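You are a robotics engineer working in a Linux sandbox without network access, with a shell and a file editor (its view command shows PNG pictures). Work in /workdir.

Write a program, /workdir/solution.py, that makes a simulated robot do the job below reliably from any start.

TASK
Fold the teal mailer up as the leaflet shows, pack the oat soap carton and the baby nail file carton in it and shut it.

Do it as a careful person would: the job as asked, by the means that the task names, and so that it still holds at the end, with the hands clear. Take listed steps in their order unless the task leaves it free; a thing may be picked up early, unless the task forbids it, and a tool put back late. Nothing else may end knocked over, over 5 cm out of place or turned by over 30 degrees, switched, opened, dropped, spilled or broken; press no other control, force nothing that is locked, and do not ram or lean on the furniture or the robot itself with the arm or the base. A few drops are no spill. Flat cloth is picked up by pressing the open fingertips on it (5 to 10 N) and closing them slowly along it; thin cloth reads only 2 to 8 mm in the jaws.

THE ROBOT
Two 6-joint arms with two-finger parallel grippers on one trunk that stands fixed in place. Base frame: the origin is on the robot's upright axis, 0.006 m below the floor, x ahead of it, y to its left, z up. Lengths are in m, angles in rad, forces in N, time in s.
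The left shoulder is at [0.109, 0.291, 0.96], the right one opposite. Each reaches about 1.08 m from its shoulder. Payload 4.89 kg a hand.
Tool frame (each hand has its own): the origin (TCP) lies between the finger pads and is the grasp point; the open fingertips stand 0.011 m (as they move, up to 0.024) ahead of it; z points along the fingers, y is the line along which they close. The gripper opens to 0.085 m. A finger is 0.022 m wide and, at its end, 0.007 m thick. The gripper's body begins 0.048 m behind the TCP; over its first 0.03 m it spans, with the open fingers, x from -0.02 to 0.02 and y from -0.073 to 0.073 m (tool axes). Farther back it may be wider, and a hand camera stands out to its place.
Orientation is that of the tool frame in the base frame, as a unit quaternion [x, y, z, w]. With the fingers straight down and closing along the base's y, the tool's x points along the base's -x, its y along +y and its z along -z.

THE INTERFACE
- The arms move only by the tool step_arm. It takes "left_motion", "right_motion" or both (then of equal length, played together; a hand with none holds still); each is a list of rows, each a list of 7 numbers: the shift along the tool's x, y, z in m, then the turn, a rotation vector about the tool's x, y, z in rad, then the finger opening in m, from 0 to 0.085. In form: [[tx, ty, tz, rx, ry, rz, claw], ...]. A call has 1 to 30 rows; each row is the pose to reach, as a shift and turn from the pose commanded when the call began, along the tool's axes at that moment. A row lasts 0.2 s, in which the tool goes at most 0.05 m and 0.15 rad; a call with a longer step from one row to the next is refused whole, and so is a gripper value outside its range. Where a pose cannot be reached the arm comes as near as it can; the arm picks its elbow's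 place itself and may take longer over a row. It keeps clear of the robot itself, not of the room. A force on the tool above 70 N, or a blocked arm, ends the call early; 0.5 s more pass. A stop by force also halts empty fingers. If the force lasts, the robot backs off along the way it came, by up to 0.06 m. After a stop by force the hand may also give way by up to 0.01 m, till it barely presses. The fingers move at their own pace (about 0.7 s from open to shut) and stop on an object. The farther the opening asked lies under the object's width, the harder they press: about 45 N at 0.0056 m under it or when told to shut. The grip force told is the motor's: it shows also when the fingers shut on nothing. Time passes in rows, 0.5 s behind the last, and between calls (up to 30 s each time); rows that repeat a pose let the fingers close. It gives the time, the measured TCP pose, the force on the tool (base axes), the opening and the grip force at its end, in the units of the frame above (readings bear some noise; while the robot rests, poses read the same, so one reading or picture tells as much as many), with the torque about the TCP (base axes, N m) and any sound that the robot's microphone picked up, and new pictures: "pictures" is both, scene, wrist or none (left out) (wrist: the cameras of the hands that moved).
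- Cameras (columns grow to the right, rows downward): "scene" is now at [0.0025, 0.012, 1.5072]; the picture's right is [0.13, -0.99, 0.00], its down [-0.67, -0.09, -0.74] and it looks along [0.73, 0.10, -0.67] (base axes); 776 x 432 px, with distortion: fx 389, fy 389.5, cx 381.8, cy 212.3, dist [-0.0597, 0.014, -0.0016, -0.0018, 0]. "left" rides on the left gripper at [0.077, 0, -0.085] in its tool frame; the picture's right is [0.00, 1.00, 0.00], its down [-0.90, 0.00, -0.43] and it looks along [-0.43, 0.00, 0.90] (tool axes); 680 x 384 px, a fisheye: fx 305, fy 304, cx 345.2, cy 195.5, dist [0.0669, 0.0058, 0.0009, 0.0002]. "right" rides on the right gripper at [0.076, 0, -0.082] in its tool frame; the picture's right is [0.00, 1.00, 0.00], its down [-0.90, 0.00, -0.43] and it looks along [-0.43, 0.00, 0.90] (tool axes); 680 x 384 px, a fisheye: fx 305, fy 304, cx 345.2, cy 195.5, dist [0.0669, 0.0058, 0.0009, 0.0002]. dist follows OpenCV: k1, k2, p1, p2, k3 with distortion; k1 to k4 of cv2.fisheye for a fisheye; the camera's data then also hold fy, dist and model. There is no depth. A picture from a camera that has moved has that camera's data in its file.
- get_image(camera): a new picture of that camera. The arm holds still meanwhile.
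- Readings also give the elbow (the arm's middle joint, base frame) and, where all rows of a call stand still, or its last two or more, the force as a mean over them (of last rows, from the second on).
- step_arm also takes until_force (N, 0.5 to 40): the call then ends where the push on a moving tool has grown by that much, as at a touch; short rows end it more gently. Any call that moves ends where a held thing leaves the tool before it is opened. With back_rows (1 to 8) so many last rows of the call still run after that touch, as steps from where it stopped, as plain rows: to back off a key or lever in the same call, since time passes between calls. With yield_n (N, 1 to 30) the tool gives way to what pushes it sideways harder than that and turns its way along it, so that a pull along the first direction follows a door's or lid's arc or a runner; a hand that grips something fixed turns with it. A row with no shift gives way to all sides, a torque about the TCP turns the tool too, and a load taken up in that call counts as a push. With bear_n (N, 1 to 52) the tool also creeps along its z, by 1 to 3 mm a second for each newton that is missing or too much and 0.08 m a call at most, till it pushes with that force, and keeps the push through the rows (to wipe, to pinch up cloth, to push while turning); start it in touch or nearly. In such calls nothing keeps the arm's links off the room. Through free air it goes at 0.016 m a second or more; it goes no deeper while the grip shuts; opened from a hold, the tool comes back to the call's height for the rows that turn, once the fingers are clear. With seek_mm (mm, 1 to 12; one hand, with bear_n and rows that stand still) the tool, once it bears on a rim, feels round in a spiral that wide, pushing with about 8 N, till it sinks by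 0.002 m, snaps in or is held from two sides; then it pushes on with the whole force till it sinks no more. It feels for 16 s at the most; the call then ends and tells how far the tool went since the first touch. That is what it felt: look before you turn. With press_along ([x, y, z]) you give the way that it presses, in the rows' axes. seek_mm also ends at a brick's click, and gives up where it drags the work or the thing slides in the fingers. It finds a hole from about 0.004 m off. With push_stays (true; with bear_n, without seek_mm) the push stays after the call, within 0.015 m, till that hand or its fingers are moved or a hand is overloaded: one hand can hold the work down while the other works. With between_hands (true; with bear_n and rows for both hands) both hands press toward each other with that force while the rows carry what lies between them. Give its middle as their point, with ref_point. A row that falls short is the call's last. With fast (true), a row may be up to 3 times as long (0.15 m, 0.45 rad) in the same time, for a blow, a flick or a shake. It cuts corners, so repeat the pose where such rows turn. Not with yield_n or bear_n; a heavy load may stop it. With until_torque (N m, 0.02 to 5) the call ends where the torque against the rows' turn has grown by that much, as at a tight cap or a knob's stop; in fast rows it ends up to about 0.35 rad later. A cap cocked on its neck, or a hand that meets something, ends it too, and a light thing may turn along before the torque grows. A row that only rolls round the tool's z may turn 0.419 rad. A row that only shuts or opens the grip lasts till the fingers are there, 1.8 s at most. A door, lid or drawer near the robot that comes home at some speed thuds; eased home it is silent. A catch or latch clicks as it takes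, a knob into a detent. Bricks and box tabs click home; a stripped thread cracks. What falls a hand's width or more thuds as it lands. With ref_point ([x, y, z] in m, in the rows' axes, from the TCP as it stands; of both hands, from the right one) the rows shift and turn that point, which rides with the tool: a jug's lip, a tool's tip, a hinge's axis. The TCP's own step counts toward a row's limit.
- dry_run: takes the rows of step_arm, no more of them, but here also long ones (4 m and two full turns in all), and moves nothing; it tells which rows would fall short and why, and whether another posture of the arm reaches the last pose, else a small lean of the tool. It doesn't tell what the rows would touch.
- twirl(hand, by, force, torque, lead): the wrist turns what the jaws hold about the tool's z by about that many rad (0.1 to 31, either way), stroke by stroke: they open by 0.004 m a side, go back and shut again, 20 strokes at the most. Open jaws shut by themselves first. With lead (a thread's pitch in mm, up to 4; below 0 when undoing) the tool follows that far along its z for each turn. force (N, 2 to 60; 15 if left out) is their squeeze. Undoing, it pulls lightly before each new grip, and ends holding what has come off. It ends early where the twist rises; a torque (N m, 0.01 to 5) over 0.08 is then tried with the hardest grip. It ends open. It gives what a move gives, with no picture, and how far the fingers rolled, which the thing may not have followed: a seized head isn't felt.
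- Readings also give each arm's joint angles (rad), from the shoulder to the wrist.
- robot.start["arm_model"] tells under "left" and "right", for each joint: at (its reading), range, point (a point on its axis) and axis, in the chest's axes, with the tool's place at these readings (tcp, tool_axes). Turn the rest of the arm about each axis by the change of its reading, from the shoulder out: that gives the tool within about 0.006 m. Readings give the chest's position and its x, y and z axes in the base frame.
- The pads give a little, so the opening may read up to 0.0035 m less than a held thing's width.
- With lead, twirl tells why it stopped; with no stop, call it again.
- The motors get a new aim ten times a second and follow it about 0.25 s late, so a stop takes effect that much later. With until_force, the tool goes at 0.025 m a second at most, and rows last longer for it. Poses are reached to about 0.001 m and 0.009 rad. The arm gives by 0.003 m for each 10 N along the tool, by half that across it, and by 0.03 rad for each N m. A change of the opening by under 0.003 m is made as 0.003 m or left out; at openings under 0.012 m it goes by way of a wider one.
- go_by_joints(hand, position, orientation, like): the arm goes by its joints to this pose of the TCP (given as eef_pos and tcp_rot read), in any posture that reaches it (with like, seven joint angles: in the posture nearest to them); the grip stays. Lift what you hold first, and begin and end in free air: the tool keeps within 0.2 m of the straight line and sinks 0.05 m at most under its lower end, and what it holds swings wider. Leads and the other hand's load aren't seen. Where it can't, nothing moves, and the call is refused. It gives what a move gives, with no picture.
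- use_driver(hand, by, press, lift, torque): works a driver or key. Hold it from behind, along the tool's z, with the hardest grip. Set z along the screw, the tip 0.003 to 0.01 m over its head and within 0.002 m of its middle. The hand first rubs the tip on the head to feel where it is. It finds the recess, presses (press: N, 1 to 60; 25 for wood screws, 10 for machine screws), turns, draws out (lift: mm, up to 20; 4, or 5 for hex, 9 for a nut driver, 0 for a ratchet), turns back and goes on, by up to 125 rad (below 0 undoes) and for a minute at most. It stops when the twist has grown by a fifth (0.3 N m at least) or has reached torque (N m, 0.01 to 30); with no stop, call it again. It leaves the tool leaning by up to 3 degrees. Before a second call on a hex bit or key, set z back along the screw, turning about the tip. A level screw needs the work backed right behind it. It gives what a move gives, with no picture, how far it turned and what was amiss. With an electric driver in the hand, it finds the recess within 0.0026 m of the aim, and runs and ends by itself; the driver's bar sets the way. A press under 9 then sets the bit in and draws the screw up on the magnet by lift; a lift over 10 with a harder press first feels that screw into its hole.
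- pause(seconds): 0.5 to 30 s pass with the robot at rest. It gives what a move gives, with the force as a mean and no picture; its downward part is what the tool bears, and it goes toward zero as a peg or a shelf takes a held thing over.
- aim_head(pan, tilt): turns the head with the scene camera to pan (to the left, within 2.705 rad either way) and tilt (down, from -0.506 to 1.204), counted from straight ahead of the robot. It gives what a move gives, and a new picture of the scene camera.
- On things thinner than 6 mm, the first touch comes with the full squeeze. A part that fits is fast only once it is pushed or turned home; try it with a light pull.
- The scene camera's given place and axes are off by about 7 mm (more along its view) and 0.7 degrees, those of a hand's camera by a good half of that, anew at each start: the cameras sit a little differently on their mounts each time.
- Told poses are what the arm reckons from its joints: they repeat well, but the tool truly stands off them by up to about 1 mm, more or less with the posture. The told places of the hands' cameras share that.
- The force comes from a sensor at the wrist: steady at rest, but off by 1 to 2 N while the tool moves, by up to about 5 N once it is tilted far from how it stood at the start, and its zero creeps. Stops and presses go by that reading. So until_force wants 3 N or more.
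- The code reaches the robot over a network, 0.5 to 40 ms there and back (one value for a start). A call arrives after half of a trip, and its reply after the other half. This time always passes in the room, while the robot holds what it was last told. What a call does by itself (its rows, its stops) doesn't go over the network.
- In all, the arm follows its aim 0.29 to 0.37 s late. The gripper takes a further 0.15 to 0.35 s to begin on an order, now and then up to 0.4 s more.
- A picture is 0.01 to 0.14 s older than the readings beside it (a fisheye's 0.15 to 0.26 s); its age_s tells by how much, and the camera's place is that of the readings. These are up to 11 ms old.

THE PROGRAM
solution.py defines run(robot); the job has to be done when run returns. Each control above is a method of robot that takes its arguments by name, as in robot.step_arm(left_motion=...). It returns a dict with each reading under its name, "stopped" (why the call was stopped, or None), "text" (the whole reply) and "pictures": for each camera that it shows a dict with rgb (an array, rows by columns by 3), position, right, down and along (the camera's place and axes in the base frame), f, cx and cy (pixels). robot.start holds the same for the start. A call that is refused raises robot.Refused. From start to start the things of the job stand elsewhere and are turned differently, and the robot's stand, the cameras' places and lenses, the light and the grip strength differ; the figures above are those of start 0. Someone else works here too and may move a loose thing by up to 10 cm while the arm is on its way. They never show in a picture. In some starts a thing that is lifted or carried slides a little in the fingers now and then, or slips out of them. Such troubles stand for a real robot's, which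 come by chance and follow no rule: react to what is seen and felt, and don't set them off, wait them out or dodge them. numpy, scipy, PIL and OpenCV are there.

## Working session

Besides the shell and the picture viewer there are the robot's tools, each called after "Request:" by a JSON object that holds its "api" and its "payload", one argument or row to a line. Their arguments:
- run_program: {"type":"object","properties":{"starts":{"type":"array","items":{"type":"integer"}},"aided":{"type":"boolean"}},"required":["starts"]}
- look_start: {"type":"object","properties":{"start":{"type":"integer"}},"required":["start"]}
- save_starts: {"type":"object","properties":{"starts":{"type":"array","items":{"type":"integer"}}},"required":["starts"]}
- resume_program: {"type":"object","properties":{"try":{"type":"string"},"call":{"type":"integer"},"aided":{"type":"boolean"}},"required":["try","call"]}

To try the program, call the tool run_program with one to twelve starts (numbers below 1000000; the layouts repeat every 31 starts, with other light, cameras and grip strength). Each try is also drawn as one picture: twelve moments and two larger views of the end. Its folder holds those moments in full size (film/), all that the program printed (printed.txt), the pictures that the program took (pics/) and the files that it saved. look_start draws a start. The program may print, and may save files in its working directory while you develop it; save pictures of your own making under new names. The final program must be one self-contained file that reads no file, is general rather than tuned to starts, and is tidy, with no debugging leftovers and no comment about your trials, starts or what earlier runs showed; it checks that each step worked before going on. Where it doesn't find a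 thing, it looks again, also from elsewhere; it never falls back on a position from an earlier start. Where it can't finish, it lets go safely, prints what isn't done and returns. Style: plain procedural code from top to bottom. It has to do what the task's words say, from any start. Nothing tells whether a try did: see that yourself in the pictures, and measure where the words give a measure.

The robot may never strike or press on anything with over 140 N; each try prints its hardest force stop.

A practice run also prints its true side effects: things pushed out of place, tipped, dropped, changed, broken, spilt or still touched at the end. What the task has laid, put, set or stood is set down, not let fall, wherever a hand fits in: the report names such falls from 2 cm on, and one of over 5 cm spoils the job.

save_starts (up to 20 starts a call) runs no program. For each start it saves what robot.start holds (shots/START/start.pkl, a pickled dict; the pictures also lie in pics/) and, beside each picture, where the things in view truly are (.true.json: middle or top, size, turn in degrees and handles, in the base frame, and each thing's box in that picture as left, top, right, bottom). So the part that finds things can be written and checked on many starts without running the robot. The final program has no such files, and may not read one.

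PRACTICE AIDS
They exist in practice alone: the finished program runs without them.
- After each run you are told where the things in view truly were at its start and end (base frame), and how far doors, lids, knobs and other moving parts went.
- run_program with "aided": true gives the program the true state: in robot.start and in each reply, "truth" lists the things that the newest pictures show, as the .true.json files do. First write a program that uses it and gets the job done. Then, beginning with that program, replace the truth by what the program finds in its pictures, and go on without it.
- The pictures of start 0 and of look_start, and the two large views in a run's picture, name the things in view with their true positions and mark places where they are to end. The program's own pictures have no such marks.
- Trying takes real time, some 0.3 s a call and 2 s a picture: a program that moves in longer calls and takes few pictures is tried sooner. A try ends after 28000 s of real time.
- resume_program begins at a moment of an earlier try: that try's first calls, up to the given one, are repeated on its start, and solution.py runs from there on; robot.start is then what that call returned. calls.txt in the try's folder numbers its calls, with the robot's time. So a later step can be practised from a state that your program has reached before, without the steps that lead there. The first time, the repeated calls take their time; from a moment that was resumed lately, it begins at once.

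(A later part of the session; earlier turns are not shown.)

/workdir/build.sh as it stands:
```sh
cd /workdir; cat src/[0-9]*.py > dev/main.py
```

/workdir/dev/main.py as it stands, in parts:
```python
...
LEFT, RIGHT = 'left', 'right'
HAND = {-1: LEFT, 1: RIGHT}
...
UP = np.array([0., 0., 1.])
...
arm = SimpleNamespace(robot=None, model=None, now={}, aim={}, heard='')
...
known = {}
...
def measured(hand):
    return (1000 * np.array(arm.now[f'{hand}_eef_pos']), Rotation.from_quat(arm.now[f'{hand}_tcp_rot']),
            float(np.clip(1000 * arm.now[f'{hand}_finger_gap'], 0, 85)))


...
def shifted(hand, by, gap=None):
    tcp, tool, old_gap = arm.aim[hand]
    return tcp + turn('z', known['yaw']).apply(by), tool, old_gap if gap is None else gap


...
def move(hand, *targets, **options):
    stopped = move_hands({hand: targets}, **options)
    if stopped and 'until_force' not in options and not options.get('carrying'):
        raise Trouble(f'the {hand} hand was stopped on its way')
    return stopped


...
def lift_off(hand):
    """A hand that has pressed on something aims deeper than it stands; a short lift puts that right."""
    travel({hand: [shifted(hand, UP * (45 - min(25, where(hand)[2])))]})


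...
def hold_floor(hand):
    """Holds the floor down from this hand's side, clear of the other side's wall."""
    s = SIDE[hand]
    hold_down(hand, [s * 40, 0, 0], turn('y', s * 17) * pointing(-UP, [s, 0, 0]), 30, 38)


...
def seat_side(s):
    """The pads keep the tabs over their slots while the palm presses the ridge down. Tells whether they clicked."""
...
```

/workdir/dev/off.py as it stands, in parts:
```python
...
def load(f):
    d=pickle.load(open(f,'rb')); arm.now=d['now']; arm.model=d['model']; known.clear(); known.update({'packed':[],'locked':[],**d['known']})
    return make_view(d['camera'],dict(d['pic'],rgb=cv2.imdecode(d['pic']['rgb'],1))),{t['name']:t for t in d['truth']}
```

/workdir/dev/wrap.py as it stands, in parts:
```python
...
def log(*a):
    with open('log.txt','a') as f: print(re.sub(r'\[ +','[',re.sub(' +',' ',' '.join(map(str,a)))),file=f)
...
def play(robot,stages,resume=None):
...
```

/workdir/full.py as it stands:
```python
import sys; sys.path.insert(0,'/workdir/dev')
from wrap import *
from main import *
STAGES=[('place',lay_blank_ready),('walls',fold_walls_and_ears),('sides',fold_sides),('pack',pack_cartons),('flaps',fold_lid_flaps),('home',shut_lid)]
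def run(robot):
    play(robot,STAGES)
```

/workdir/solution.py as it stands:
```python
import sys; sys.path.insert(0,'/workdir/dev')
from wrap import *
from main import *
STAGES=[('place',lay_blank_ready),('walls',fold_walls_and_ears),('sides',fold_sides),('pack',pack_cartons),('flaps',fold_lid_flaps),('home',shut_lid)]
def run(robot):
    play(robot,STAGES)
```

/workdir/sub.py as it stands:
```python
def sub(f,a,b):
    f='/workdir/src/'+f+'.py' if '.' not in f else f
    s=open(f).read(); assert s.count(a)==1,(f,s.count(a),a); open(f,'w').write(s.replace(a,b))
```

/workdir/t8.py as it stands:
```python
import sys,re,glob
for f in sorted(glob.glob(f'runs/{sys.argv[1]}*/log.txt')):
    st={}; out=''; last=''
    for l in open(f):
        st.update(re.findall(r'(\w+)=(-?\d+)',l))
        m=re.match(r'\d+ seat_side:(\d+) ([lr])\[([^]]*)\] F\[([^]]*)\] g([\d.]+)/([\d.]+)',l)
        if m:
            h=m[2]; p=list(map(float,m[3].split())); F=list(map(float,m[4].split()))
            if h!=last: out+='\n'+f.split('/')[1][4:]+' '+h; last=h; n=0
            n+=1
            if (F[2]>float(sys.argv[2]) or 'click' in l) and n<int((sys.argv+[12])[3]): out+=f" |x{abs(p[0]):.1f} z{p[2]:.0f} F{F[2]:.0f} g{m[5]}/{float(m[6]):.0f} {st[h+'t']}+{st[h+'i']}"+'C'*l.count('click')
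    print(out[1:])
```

```bash
cd /workdir && cat > t7.py <<'E'
from sub import sub
sub('40_motion',"while left_over.count(len(stops)) < 2:","while left_over.count(len(stops)) < 5:")
sub('60_fold',"def seat_side(s):","def seat_side(s, outward):")
sub('60_fold',"""        gap = 12.5 if push > 40 else gap
""","""        if push > 40 and gap < 10:
            # The jaws bind on the wall as it widens. They open to the outside, as the inner pad still guides the tabs.
            x, gap = x + s * outward, 12
""")
sub('60_fold',"any(seat_side(s) for _ in range(3))","any(seat_side(s, outward) for outward in (2, 3, 1, 4))")
E
python t7.py && sh build.sh && ls runs/058_start17/s*.pkl && cat > res.sh <<'E'
# res.sh RUN CALL stage [stage..] : dev solution that resumes there
r=$1; c=$2; shift; shift
sed "s/play(robot,STAGES)/play(robot,[s for s in STAGES if s[0] in '$*'],('$r',$c))/" full.py > solution.py
E
```

```text
runs/058_start17/s000.pkl
runs/058_start17/s023.pkl
runs/058_start17/s109.pkl
```

```bash
cd /workdir && sh res.sh 058_start17 109 sides
```

```text
(no output)
```

Request:
{"api": "resume_program", "payload": {
  "try": "058_start17",
  "call": 109,
  "aided": true
}}

```text
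start 17: the program ran to its end; ended at 394 s after 119 calls; force stops 0; side effects: none; picture: runs/059_start17/film.png
truly, at the start (base frame, m): teal mailer middle [0.696, 0.079, 0.747], turned -92.0 degrees; oat soap carton middle [0.836, -0.267, 0.759], turned 30.0 degrees; teal mailer inside top [0.7, 0.079, 0.748], turned -92.0 degrees; baby nail file carton middle [0.916, -0.221, 0.758], turned 30.0 degrees; teal mailer left inner wall middle [0.702, 0.273, 0.747], turned to -0.0 degrees (shut 90.0, open 0.0); teal mailer left wall top middle [0.701, 0.238, 0.747], turned to -0.0 degrees (shut 90.0, open 0.0); teal mailer left outer wall middle [0.7, 0.204, 0.747], turned to 0.0 degrees (shut 90.0, open 0.0); teal mailer left front ear middle [0.613, 0.196, 0.747], turned to -0.0 degrees (shut 90.0, open 0.0); teal mailer left back ear middle [0.786, 0.191, 0.747], turned to 0.0 degrees (shut 90.0, open 0.0); teal mailer front wall middle [0.608, 0.081, 0.747], turned to -0.0 degrees (shut 90.0, open 0.0); teal mailer right inner wall middle [0.69, -0.115, 0.747], turned to -0.0 degrees (shut 90.0, open 0.0); teal mailer right front ear middle [0.606, -0.034, 0.747], turned to -0.0 degrees (shut 90.0, open 0.0); teal mailer left lid wing middle [0.874, 0.178, 0.747], turned to 0.0 degrees (shut 90.0, open 0.0); teal mailer back wall middle [0.784, 0.076, 0.747], turned to -0.0 degrees (shut 90.0, open 0.0); teal mailer right wall top middle [0.691, -0.081, 0.747], turned to -0.0 degrees (shut 90.0, open 0.0); teal mailer right outer wall middle [0.692, -0.046, 0.747], turned to 0.0 degrees (shut 90.0, open 0.0)
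truly, at the end (base frame, m): teal mailer middle [0.659, 0.079, 0.747], turned -83.0 degrees; oat soap carton middle [0.836, -0.267, 0.759], turned 30.0 degrees; teal mailer inside top [0.663, 0.08, 0.748], turned -83.0 degrees; baby nail file carton middle [0.916, -0.221, 0.758], turned 30.0 degrees; teal mailer left wall top middle [0.647, 0.169, 0.811], turned to 79.5 degrees (shut 90.0, open 0.0); teal mailer right wall top middle [0.67, -0.01, 0.811], turned to 79.6 degrees (shut 90.0, open 0.0); teal mailer left lid wing middle [0.727, 0.192, 0.86], turned to 23.3 degrees (shut 90.0, open 0.0); teal mailer left outer wall middle [0.647, 0.172, 0.779], turned to 89.6 degrees (shut 90.0, open 0.0); teal mailer right outer wall middle [0.671, -0.013, 0.779], turned to 89.6 degrees (shut 90.0, open 0.0); teal mailer left inner wall middle [0.648, 0.165, 0.78], turned to 99.8 degrees (shut 90.0, open 0.0); teal mailer right inner wall middle [0.67, -0.006, 0.78], turned to 99.7 degrees (shut 90.0, open 0.0); teal mailer right lid wing middle [0.761, -0.014, 0.855], turned to 0.3 degrees (shut 90.0, open 0.0); teal mailer front wall middle [0.602, 0.072, 0.778], turned to 89.1 degrees (shut 90.0, open 0.0); teal mailer lid middle [0.747, 0.091, 0.855], turned to -34.1 degrees (shut 90.0, open 0.0); teal mailer back wall middle [0.715, 0.086, 0.779], turned to 89.0 degrees (shut 90.0, open 0.0); teal mailer tuck flap middle [0.795, 0.097, 0.922], turned to 0.1 degrees (shut 90.0, open 0.0)
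truly, parts that move: teal mailer left inner wall turns from 90 (shut) to 0 (open) degrees: -0 at the start, -0 to 139 on the way, 99.8 at the end; teal mailer left wall top turns from 90 (shut) to 0 (open) degrees: -0 at the start, -0.2 to 80.9 on the way, 79.5 at the end; teal mailer left outer wall turns from 90 (shut) to 0 (open) degrees: 0 at the start, 0 to 90.5 on the way, 89.6 at the end; teal mailer left front ear turns from 90 (shut) to 0 (open) degrees: -0 at the start, -0 to 143.8 on the way, 89.5 at the end; teal mailer left back ear turns from 90 (shut) to 0 (open) degrees: 0 at the start, 0 to 143.3 on the way, 89.5 at the end; teal mailer front wall turns from 90 (shut) to 0 (open) degrees: -0 at the start, -0 to 129.1 on the way, 89.1 at the end; teal mailer right inner wall turns from 90 (shut) to 0 (open) degrees: -0 at the start, -0 to 140.8 on the way, 99.7 at the end; teal mailer right front ear turns from 90 (shut) to 0 (open) degrees: -0 at the start, -0 to 143.9 on the way, 89.5 at the end
```

```bash
cd /workdir && python t8.py 059 20 30; tail -2 runs/059*/log.txt | cut -c1-150
```

```text
start17 l |x90.7 z24 F23 g9.4/14 60+120 |x90.8 z22 F26 g9.4/15 60+120 |x90.9 z20 F31 g9.4/13 60+120 |x91.1 z19 F35 g9.7/15 75+105 |x91.1 z18 F42 g9.7/15 81+100CC
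start17 r |x90.5 z21 F27 g10.1/9 60+120 |x90.7 z20 F34 g10.5/9 70+110 |x90.7 z18 F39 g10.5/11 73+107 |x90.6 z18 F46 g10.5/12 81+100CC
228 TRACK 0.02 M[1. -0.7 0.5 -0.3 0. ]
== END @228 t=394 real=340
```

```bash
cd /workdir && cat > solution.py <<'E'
import sys; sys.path.insert(0,'/workdir/dev')
from wrap import *
from main import *
import glob
def go():
    f=[f for f in sorted(glob.glob('/workdir/runs/058_start17/v*.pkl')) if int(f[-7:-4])<170][-1]
    arm.aim={h:measured(h) for h in (LEFT,RIGHT)}; known.update(pickle.load(open('/workdir/runs/058_start17/v189.pkl','rb'))['known'])
    log(any(seat_side(-1,o) for o in (2,3,1,4)))
def run(robot):
    play(robot,[('seat',go)],('058_start17',109))
E
```

```text
(no output)
```

Request:
{"api": "resume_program", "payload": {
  "try": "058_start17",
  "call": 170,
  "aided": true
}}

```text
start 17: the program ran to its end; ended at 355 s after 37 calls; force stops 5, the hardest at 84 N; side effects: gift box is still touched; gift box left inner is still touched; picture: runs/060_start17/film.png
truly, at the start (base frame, m): teal mailer middle [0.696, 0.079, 0.747], turned -92.0 degrees; oat soap carton middle [0.836, -0.267, 0.759], turned 30.0 degrees; teal mailer inside top [0.7, 0.079, 0.748], turned -92.0 degrees; baby nail file carton middle [0.916, -0.221, 0.758], turned 30.0 degrees; teal mailer left inner wall middle [0.702, 0.273, 0.747], turned to -0.0 degrees (shut 90.0, open 0.0); teal mailer left wall top middle [0.701, 0.238, 0.747], turned to -0.0 degrees (shut 90.0, open 0.0); teal mailer left outer wall middle [0.7, 0.204, 0.747], turned to 0.0 degrees (shut 90.0, open 0.0); teal mailer left front ear middle [0.613, 0.196, 0.747], turned to -0.0 degrees (shut 90.0, open 0.0); teal mailer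 left back ear middle [0.786, 0.191, 0.747], turned to 0.0 degrees (shut 90.0, open 0.0); teal mailer front wall middle [0.608, 0.081, 0.747], turned to -0.0 degrees (shut 90.0, open 0.0); teal mailer right inner wall middle [0.69, -0.115, 0.747], turned to -0.0 degrees (shut 90.0, open 0.0); teal mailer right front ear middle [0.606, -0.034, 0.747], turned to -0.0 degrees (shut 90.0, open 0.0); teal mailer left lid wing middle [0.874, 0.178, 0.747], turned to 0.0 degrees (shut 90.0, open 0.0); teal mailer back wall middle [0.784, 0.076, 0.747], turned to -0.0 degrees (shut 90.0, open 0.0); teal mailer right wall top middle [0.691, -0.081, 0.747], turned to -0.0 degrees (shut 90.0, open 0.0); teal mailer right outer wall middle [0.692, -0.046, 0.747], turned to 0.0 degrees (shut 90.0, open 0.0)
truly, at the end (base frame, m): teal mailer middle [0.658, 0.083, 0.747], turned -85.0 degrees; oat soap carton middle [0.836, -0.267, 0.759], turned 30.0 degrees; teal mailer inside top [0.662, 0.083, 0.748], turned -85.0 degrees; teal mailer left inner wall middle [0.65, 0.169, 0.782], turned to 114.3 degrees (shut 90.0, open 0.0); teal mailer left outer wall middle [0.65, 0.176, 0.779], turned to 90.1 degrees (shut 90.0, open 0.0); teal mailer left back ear middle [0.686, 0.176, 0.78], turned to 89.7 degrees (shut 90.0, open 0.0); teal mailer left wall top middle [0.65, 0.173, 0.811], turned to 64.9 degrees (shut 90.0, open 0.0); teal mailer left front ear middle [0.614, 0.17, 0.78], turned to 89.6 degrees (shut 90.0, open 0.0); teal mailer right front ear middle [0.63, -0.013, 0.78], turned to 81.3 degrees (shut 90.0, open 0.0); teal mailer right back ear middle [0.702, -0.007, 0.78], turned to 80.4 degrees (shut 90.0, open 0.0); teal mailer front wall middle [0.597, 0.078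, 0.778], turned to 82.1 degrees (shut 90.0, open 0.0); teal mailer right outer wall middle [0.669, -0.041, 0.747], turned to 0.1 degrees (shut 90.0, open 0.0); teal mailer back wall middle [0.719, 0.089, 0.778], turned to 82.1 degrees (shut 90.0, open 0.0); teal mailer left lid wing middle [0.746, 0.194, 0.855], turned to 24.7 degrees (shut 90.0, open 0.0); teal mailer right wall top middle [0.672, -0.076, 0.747], turned to -0.0 degrees (shut 90.0, open 0.0); teal mailer lid middle [0.761, 0.092, 0.848], turned to -36.9 degrees (shut 90.0, open 0.0)
truly, parts that move: teal mailer left inner wall turns from 90 (shut) to 0 (open) degrees: -0 at the start, -0 to 140.1 on the way, 114.3 at the end; teal mailer left wall top turns from 90 (shut) to 0 (open) degrees: -0 at the start, -0.2 to 69.9 on the way, 64.9 at the end; teal mailer left outer wall turns from 90 (shut) to 0 (open) degrees: 0 at the start, 0 to 90.5 on the way, 90.1 at the end; teal mailer left front ear turns from 90 (shut) to 0 (open) degrees: -0 at the start, -0 to 90.3 on the way, 89.6 at the end; teal mailer left back ear turns from 90 (shut) to 0 (open) degrees: 0 at the start, 0 to 90.3 on the way, 89.7 at the end; teal mailer front wall turns from 90 (shut) to 0 (open) degrees: -0 at the start, -0 to 91.6 on the way, 82.1 at the end; teal mailer right inner wall turns from 90 (shut) to 0 (open) degrees: -0 at the start, -0 to -0 on the way, -0 at the end; teal mailer right front ear turns from 90 (shut) to 0 (open) degrees: -0 at the start, -0 to 84.5 on the way, 81.3 at the end
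```

```bash
cd /workdir && cut -c1-150 runs/060*/log.txt | head -40
```

```text
== seat @109 t=307 real=0
110 seat_side:1032 l[-90.5 35.8 21.9] F[-0.6 2.1 -2. ] g9.4/23.5 M[-0.7 0.9 0.5 -0.1 0. ] lbe=90 li=120 lo=90 lt=60 lfe=90 rbe=80 rfe=81 back=82 front
111 seat_side:1039 l[-90.5 35.8 21.7] F[-2.3 -0.4 23.4] g9.4/23.4 
112 seat_side:1039 l[-90.4 36.1 21.9] F[-3.1 -2.1 30.8] g9.4/23.4 
113 seat_side:1039 l[-90.3 36.2 21.8] F[-3.4 -2.8 36.5] g9.4/23.3 
114 seat_side:1039 l[-90.3 36.3 20.9] F[-4. -4.3 43.5] g9.4/23.9 li=117 lt=63
115 seat_side:1039 l[-89.9 33.1 15.9] F[3.1 -4.4 49.5] g12.5/0.4 li=109 lt=69
116 seat_side:1039 l[-89.9 32.9 15.5] F[2.8 -4.2 55.9] g12.5/0.4 
117 seat_side:1039 l[-89.7 32.7 14.9] F[2.1 -3.7 64.8] g12.5/0.5 
118 seat_side:1039 l[-89.5 32.6 15.1] F[-0.6 0.7 3.5] g12.5/0.2 STOP stopped in row 2 (left hand): the force on the tool passed its limit at 84 N (the
119 seat_side:1042 l[-92.4 36.5 20.2] F[2.5 1.7 -3. ] g12.5/0.0 M[-1.6 2. 0.5 -0.1 0. ] li=114
120 seat_side:1032 l[-90.6 37.1 20.6] F[-0.9 1.9 -1.8] g9.4/23.0 M[-0.6 1.9 0.5 -0.1 0. ] li=120 lt=60
121 seat_side:1039 l[-90.6 37. 20.5] F[-2.2 0.1 23.1] g9.4/22.6 
122 seat_side:1039 l[-90.6 37.1 20.4] F[-3. -0.6 31.8] g9.4/23.0 
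123 seat_side:1039 l[-90.6 37.1 20.3] F[-3.6 -1.5 40. ] g9.4/23.0 
124 seat_side:1039 l[-90.2 35.4 17.2] F[5.4 -1.6 45.8] g12.5/0.3 li=109 lt=69
125 seat_side:1039 l[-90.3 35.4 16.9] F[5.4 -3.8 54.2] g12.5/0.4 
126 seat_side:1039 l[-90.4 35.2 16.6] F[5. -3.7 62.7] g12.5/0.6 
127 seat_side:1039 l[-90.2 36.1 17. ] F[-0.2 2.5 3.7] g12.5/0.4 STOP stopped in row 3 (left hand): the force on the tool passed its limit at 80 N (the
128 seat_side:1042 l[-93.6 36.3 20. ] F[3. 1.4 -2.3] g12.5/0.1 M[-4.5 3.2 0.5 0.9 0. ] li=113
129 seat_side:1032 l[-91.9 35.9 21. ] F[-2. 1.8 -0.3] g9.4/14.3 M[-1.5 3. 0.5 -0.1 0. ] li=120 lt=59
130 seat_side:1039 l[-91.9 35.9 20.8] F[1.8 -1.3 24.5] g9.4/14.1 
131 seat_side:1039 l[-91.9 36. 20.7] F[1.4 -1.5 30.4] g9.4/14.4 
132 seat_side:1039 l[-91.8 36.3 20.3] F[0.7 -2.4 38.9] g9.4/14.8 li=118 lt=62
133 seat_side:1039 l[-91.8 36.3 19.9] F[0.2 -2.7 47.9] g9.4/14.8 li=116 lt=64
134 seat_side:1039 l[-91.1 33.9 16.3] F[3.6 -2.3 54.8] g11.7/0.4 li=109 lt=69
135 seat_side:1039 l[-91.1 33.7 15.9] F[3.6 -3.2 62.9] g11.7/0.5 
136 seat_side:1039 l[-91.2 34.2 15.9] F[-1.4 -0.2 5.2] g11.7/1.4 STOP stopped in row 3 (left hand): the force on the tool passed its limit at 82 N (th
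137 seat_side:1042 l[-92.8 35.8 20.8] F[1.7 1.4 -3.3] g11.7/0.5 M[-3.4 4.2 0.5 -0.1 0. ] li=114 lt=64
138 seat_side:1032 l[-90.6 36.6 22. ] F[-1.8 2.2 0.3] g9.4/11.9 M[-0.4 3.9 0.5 -0.1 0. ] li=120 lt=59
139 seat_side:1039 l[-90.5 36.6 21.5] F[-2.9 -0.7 23.8] g9.4/12.1 
140 seat_side:1039 l[-90.5 36.7 21. ] F[-3. -1. 31.] g9.4/12.3 
141 seat_side:1039 l[-90.6 36.8 20.6] F[-4.3 -4.3 40.1] g9.4/12.3 li=116 lt=64
142 seat_side:1039 l[-90.6 34.6 17.4] F[7.2 -2.1 44.9] g11.7/0.0 li=110 lt=69
143 seat_side:1039 l[-90.6 34.4 16.9] F[6.6 -2.6 52.7] g11.7/0.5 M[-1.4 4. 0.5 -0.1 0. ]
144 seat_side:1039 l[-90.5 34.4 16.6] F[6.3 -2.1 61.4] g11.7/0.2 
145 seat_side:1039 l[-90.2 35. 16.8] F[5.7 -1.9 68.9] g12.1/1.7 STOP stopped in row 3 (left hand): the force on the tool passed its limit at 73 N (the
146 seat_side:1042 l[-95.2 36.1 19.9] F[1.6 1.6 -3.2] g11.7/0.4 M[-4.3 5.2 0.5 -0.1 0. ] li=114
False
== END @146 t=355 real=98
```

```bash
cd /workdir && sed -i "s/    log(any(seat_side.*/    move(LEFT,*[shifted(LEFT,6*UP,16)]*3); square_walls(11); log(any(seat_side(-1,o) for o in (1,2)))/" solution.py; for f in runs/058_*; do echo -n "${f#runs/058_start}:"; sed -n '1,/seat_side:1037/p' $f/log.txt | grep -oE '(front|back)=[0-9]+' | tail -2 | tr '\n' ' '; done
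```

```text
15:back=84 front=84 17:back=82 front=82 19:back=85 front=85 2:back=82 front=82 20:back=90 front=85 21:back=84 front=84 3:back=82 front=82 31:back=85 front=84 4:back=84 front=84 9:back=83 front=83 
```

Request:
{"api": "resume_program", "payload": {
  "try": "058_start17",
  "call": 170,
  "aided": true
}}

```text
start 17: the program ran to its end; ended at 341 s after 21 calls; force stops 0; side effects: gift box right front ear is still touched; gift box right back ear is still touched; gift box left side is still touched; gift box left roll is still touched; gift box left inner is still touched; picture: runs/061_start17/film.png
truly, at the start (base frame, m): teal mailer middle [0.696, 0.079, 0.747], turned -92.0 degrees; oat soap carton middle [0.836, -0.267, 0.759], turned 30.0 degrees; teal mailer inside top [0.7, 0.079, 0.748], turned -92.0 degrees; baby nail file carton middle [0.916, -0.221, 0.758], turned 30.0 degrees; teal mailer left inner wall middle [0.702, 0.273, 0.747], turned to -0.0 degrees (shut 90.0, open 0.0); teal mailer left wall top middle [0.701, 0.238, 0.747], turned to -0.0 degrees (shut 90.0, open 0.0); teal mailer left outer wall middle [0.7, 0.204, 0.747], turned to 0.0 degrees (shut 90.0, open 0.0); teal mailer left front ear middle [0.613, 0.196, 0.747], turned to -0.0 degrees (shut 90.0, open 0.0); teal mailer left back ear middle [0.786, 0.191, 0.747], turned to 0.0 degrees (shut 90.0, open 0.0); teal mailer front wall middle [0.608, 0.081, 0.747], turned to -0.0 degrees (shut 90.0, open 0.0); teal mailer right inner wall middle [0.69, -0.115, 0.747], turned to -0.0 degrees (shut 90.0, open 0.0); teal mailer right front ear middle [0.606, -0.034, 0.747], turned to -0.0 degrees (shut 90.0, open 0.0); teal mailer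 left lid wing middle [0.874, 0.178, 0.747], turned to 0.0 degrees (shut 90.0, open 0.0); teal mailer back wall middle [0.784, 0.076, 0.747], turned to -0.0 degrees (shut 90.0, open 0.0); teal mailer right wall top middle [0.691, -0.081, 0.747], turned to -0.0 degrees (shut 90.0, open 0.0); teal mailer right outer wall middle [0.692, -0.046, 0.747], turned to 0.0 degrees (shut 90.0, open 0.0)
truly, at the end (base frame, m): teal mailer middle [0.653, 0.08, 0.749], turned -85.0 degrees; oat soap carton middle [0.836, -0.267, 0.759], turned 30.0 degrees; teal mailer inside top [0.657, 0.081, 0.751], turned -85.0 degrees; baby nail file carton middle [0.916, -0.221, 0.758], turned 30.0 degrees; teal mailer left inner wall middle [0.646, 0.166, 0.784], turned to 99.6 degrees (shut 90.0, open 0.0); teal mailer left outer wall middle [0.645, 0.173, 0.782], turned to 89.7 degrees (shut 90.0, open 0.0); teal mailer left wall top middle [0.645, 0.169, 0.814], turned to 80.7 degrees (shut 90.0, open 0.0); teal mailer left front ear middle [0.614, 0.167, 0.78], turned to 89.5 degrees (shut 90.0, open 0.0); teal mailer right back ear middle [0.693, -0.01, 0.778], turned to 83.0 degrees (shut 90.0, open 0.0); teal mailer right front ear middle [0.63, -0.015, 0.777], turned to 84.3 degrees (shut 90.0, open 0.0); teal mailer right outer wall middle [0.664, -0.044, 0.747], turned to 1.1 degrees (shut 90.0, open 0.0); teal mailer right wall top middle [0.667, -0.079, 0.747], turned to -0.0 degrees (shut 90.0, open 0.0); teal mailer right lid wing middle [0.752, -0.019, 0.855], turned to 0.3 degrees (shut 90.0, open 0.0); teal mailer back wall middle [0.71, 0.085, 0.781], turned to 89.1 degrees (shut 90.0, open 0.0); teal mailer left lid wing middle [0.727, 0.188, 0.864], turned to 24.7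 degrees (shut 90.0, open 0.0); teal mailer front wall middle [0.597, 0.075, 0.78], turned to 90.7 degrees (shut 90.0, open 0.0)
truly, parts that move: teal mailer left inner wall turns from 90 (shut) to 0 (open) degrees: -0 at the start, -0 to 121.1 on the way, 99.6 at the end; teal mailer left wall top turns from 90 (shut) to 0 (open) degrees: -0 at the start, -0 to 80.7 on the way, 80.7 at the end; teal mailer left outer wall turns from 90 (shut) to 0 (open) degrees: 0 at the start, 0 to 90.4 on the way, 89.7 at the end; teal mailer left front ear turns from 90 (shut) to 0 (open) degrees: -0 at the start, -0 to 90 on the way, 89.5 at the end; teal mailer left back ear turns from 90 (shut) to 0 (open) degrees: 0 at the start, 0 to 0 on the way, 0 at the end; teal mailer front wall turns from 90 (shut) to 0 (open) degrees: -0 at the start, -0 to 91.4 on the way, 90.7 at the end; teal mailer right inner wall turns from 90 (shut) to 0 (open) degrees: -0 at the start, -0 to -0 on the way, -0 at the end; teal mailer right front ear turns from 90 (shut) to 0 (open) degrees: -0 at the start, -0 to 84.3 on the way, 84.3 at the end
```

```bash
cd /workdir && cut -c1-130 runs/061*/log.txt | tail -18
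```

```text
115 square_walls:972 r[95.6 0.8 63.5] F[-1.2 0.3 7.8] g75.3/2.8 back=86 front=87
116 square_walls:972 r[95.6 0.4 62.6] F[0.9 0.4 7.3] g71.0/1.4 back=89 front=90
117 square_walls:972 r[95.2 0.6 61.9] F[-0.5 -0.6 10.6] g64.7/3.8 back=91
118 square_walls:972 r[95.2 1. 61.7] F[-1.6 0.4 10.3] g60.5/2.0 
119 square_walls:972 r[95.3 0.5 61.2] F[-0.9 -2.2 14.7] g51.1/3.4 
120 square_walls:972 r[95.3 0.9 60.8] F[-0.4 -0.9 15.2] g46.8/2.2 rfe=83
121 square_walls:972 r[95.8 0.1 59.9] F[0.6 -0.6 4.4] g42.1/0.1 STOP stopped in row 1 (right hand): the held thing left the tool b
122 square_walls:972 r[94.9 0.6 54.8] F[0.3 -0.8 9.5] g40.2/0.0 back=88
123 square_walls:972 r[94.9 0.6 53.5] F[0.1 -0.8 7. ] g35.9/0.0 
124 square_walls:972 r[95.5 0.4 50.9] F[-0.3 -0. 8. ] g30.4/0.0 
125 seat_side:1032 l[-91.2 36.3 24.6] F[-4.1 1.7 1.7] g10.1/6.6 M[-1.8 -0. 0.5 -0.1 0. ] li=121 rbe=83 back=90
126 seat_side:1039 l[-91.7 36.3 19.2] F[0.9 1.4 -0.6] g9.4/4.5 STOP stopped in row 3 (left hand): the held thing left the tool li=
127 seat_side:1039 l[-91.5 36.4 18.8] F[0.1 0.8 16.4] g9.4/5.0 li=117 lt=63
128 seat_side:1039 l[-91.3 36.6 17.5] F[-0.2 0.2 23.2] g9.7/6.2 li=105 lt=75
129 seat_side:1039 l[-91.4 36.4 16.7] F[-0.6 -0.6 30.6] g9.4/6.3 heard: click, click li=100 lt=81
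130 seat_side:1042 l[-91.2 36.1 20.8] F[1.1 2. -4.2] g9.7/5.3 M[-1.8 -0. 2.5 -0.1 1. ]
True
== END @130 t=341 real=67
```

```bash
cd /workdir && cat > t7.py <<'E'
from sub import sub
sub('60_fold',"def seat_side(s, outward):","def seat_side(s):")
sub('60_fold',"x + s * outward, 12","x + s * 1.5, 12")
sub('60_fold',"any(seat_side(s, outward) for outward in (2, 3, 1, 4))","any(seat_side(s) for _ in range(3))")
sub('60_fold',"""    if not known['locked']:
        lift_off(RIGHT)
        hold_floor(RIGHT)
""","")
sub('60_fold',"""    move(hand, *[shifted(hand, 0 * UP, 30)] * 3,""","""    lift_off(HAND[-s])
    move(hand, *[shifted(hand, 0 * UP, 30)] * 3,""")
E
python t7.py && sh build.sh && cp dev/main.py solution.py; sed -n '/^def roll_side/,/^def fold_sides/p' src/60_fold.py | tail -48
```

```text
            move(hand, *[upper_pad(s, on_inner(a, a + 28, 48), 54, min(60, 1.5 * a)) for a in range(16, 89, 8)], step=15)
        if roll_inner_wall(s, down if attempt else over + down):
            break
        roll_inner_wall(s, down[2::-2] + over[-1:])
    else:
        raise Trouble(f'the {hand} inner wall jammed')
    tool = lean_for_reach(hand, [s * known['wide'], 0, 32], DOWN, 'x') * DOWN
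    move(hand, pose([s * (known['wide'] - 3.5), 0, 32], tool, 9), wait=4)
    move(hand, pose([s * (known['wide'] - 4.3), 0, 32], tool, 15), wait=2)


def seat_side(s):
    """The pads keep the tabs over their slots while the palm presses the ridge down. Tells whether they clicked."""
    hand, x, top = HAND[s], s * (known['wide'] - 3.5), known['high'] - 41

    def astride(depth, gap):
        return pose([x, 36, top - depth], turn('x', 38) * DOWN, gap)

    arm.heard, gap = '', 8.5
    move(hand, astride(-6, 15), *[astride(0, 15)] * 2, *[astride(0, gap)] * 4, step=10)
    x = where(hand)[0]
    for depth in range(12, 50, 4):
        push = np.linalg.norm(force(hand))
        if push > 40 and gap < 10:
            # The jaws bind on the wall as it widens. They open to the outside, as the inner pad still guides the tabs.
            x, gap = x + s * 1.5, 12
        stopped = move_hands({hand: [astride(depth + 7 * (push > 62), gap)]}, step=6, wait=3 * int(push > 40))
        if stopped or push > 62 or arm.heard.count('click') > 1:
            break
    move_hands({hand: [astride(0, gap)]}, wait=1)
    return 'click' in arm.heard


def fold_side(s):
    hand = HAND[s]
    fold_until(f'{hand} outer', 18, raise_side, s)
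    roll_side(s)
    if not any(seat_side(s) for _ in range(3)):
        raise Trouble(f'the {hand} tabs did not click')
    lift_off(HAND[-s])
    move(hand, *[shifted(hand, 0 * UP, 30)] * 3, shifted(hand, [0, -36, 70], 30))
    withdraw(LEFT, RIGHT)
    known['locked'] += [f'{hand} {part}' for part in ('outer', 'top', 'inner', 'front ear', 'back ear')]
    known.update(dict.fromkeys(known['locked'], 90), front=88, back=88)
    track(CAMERAS, 'lid', 'left wing')


def fold_sides():
```

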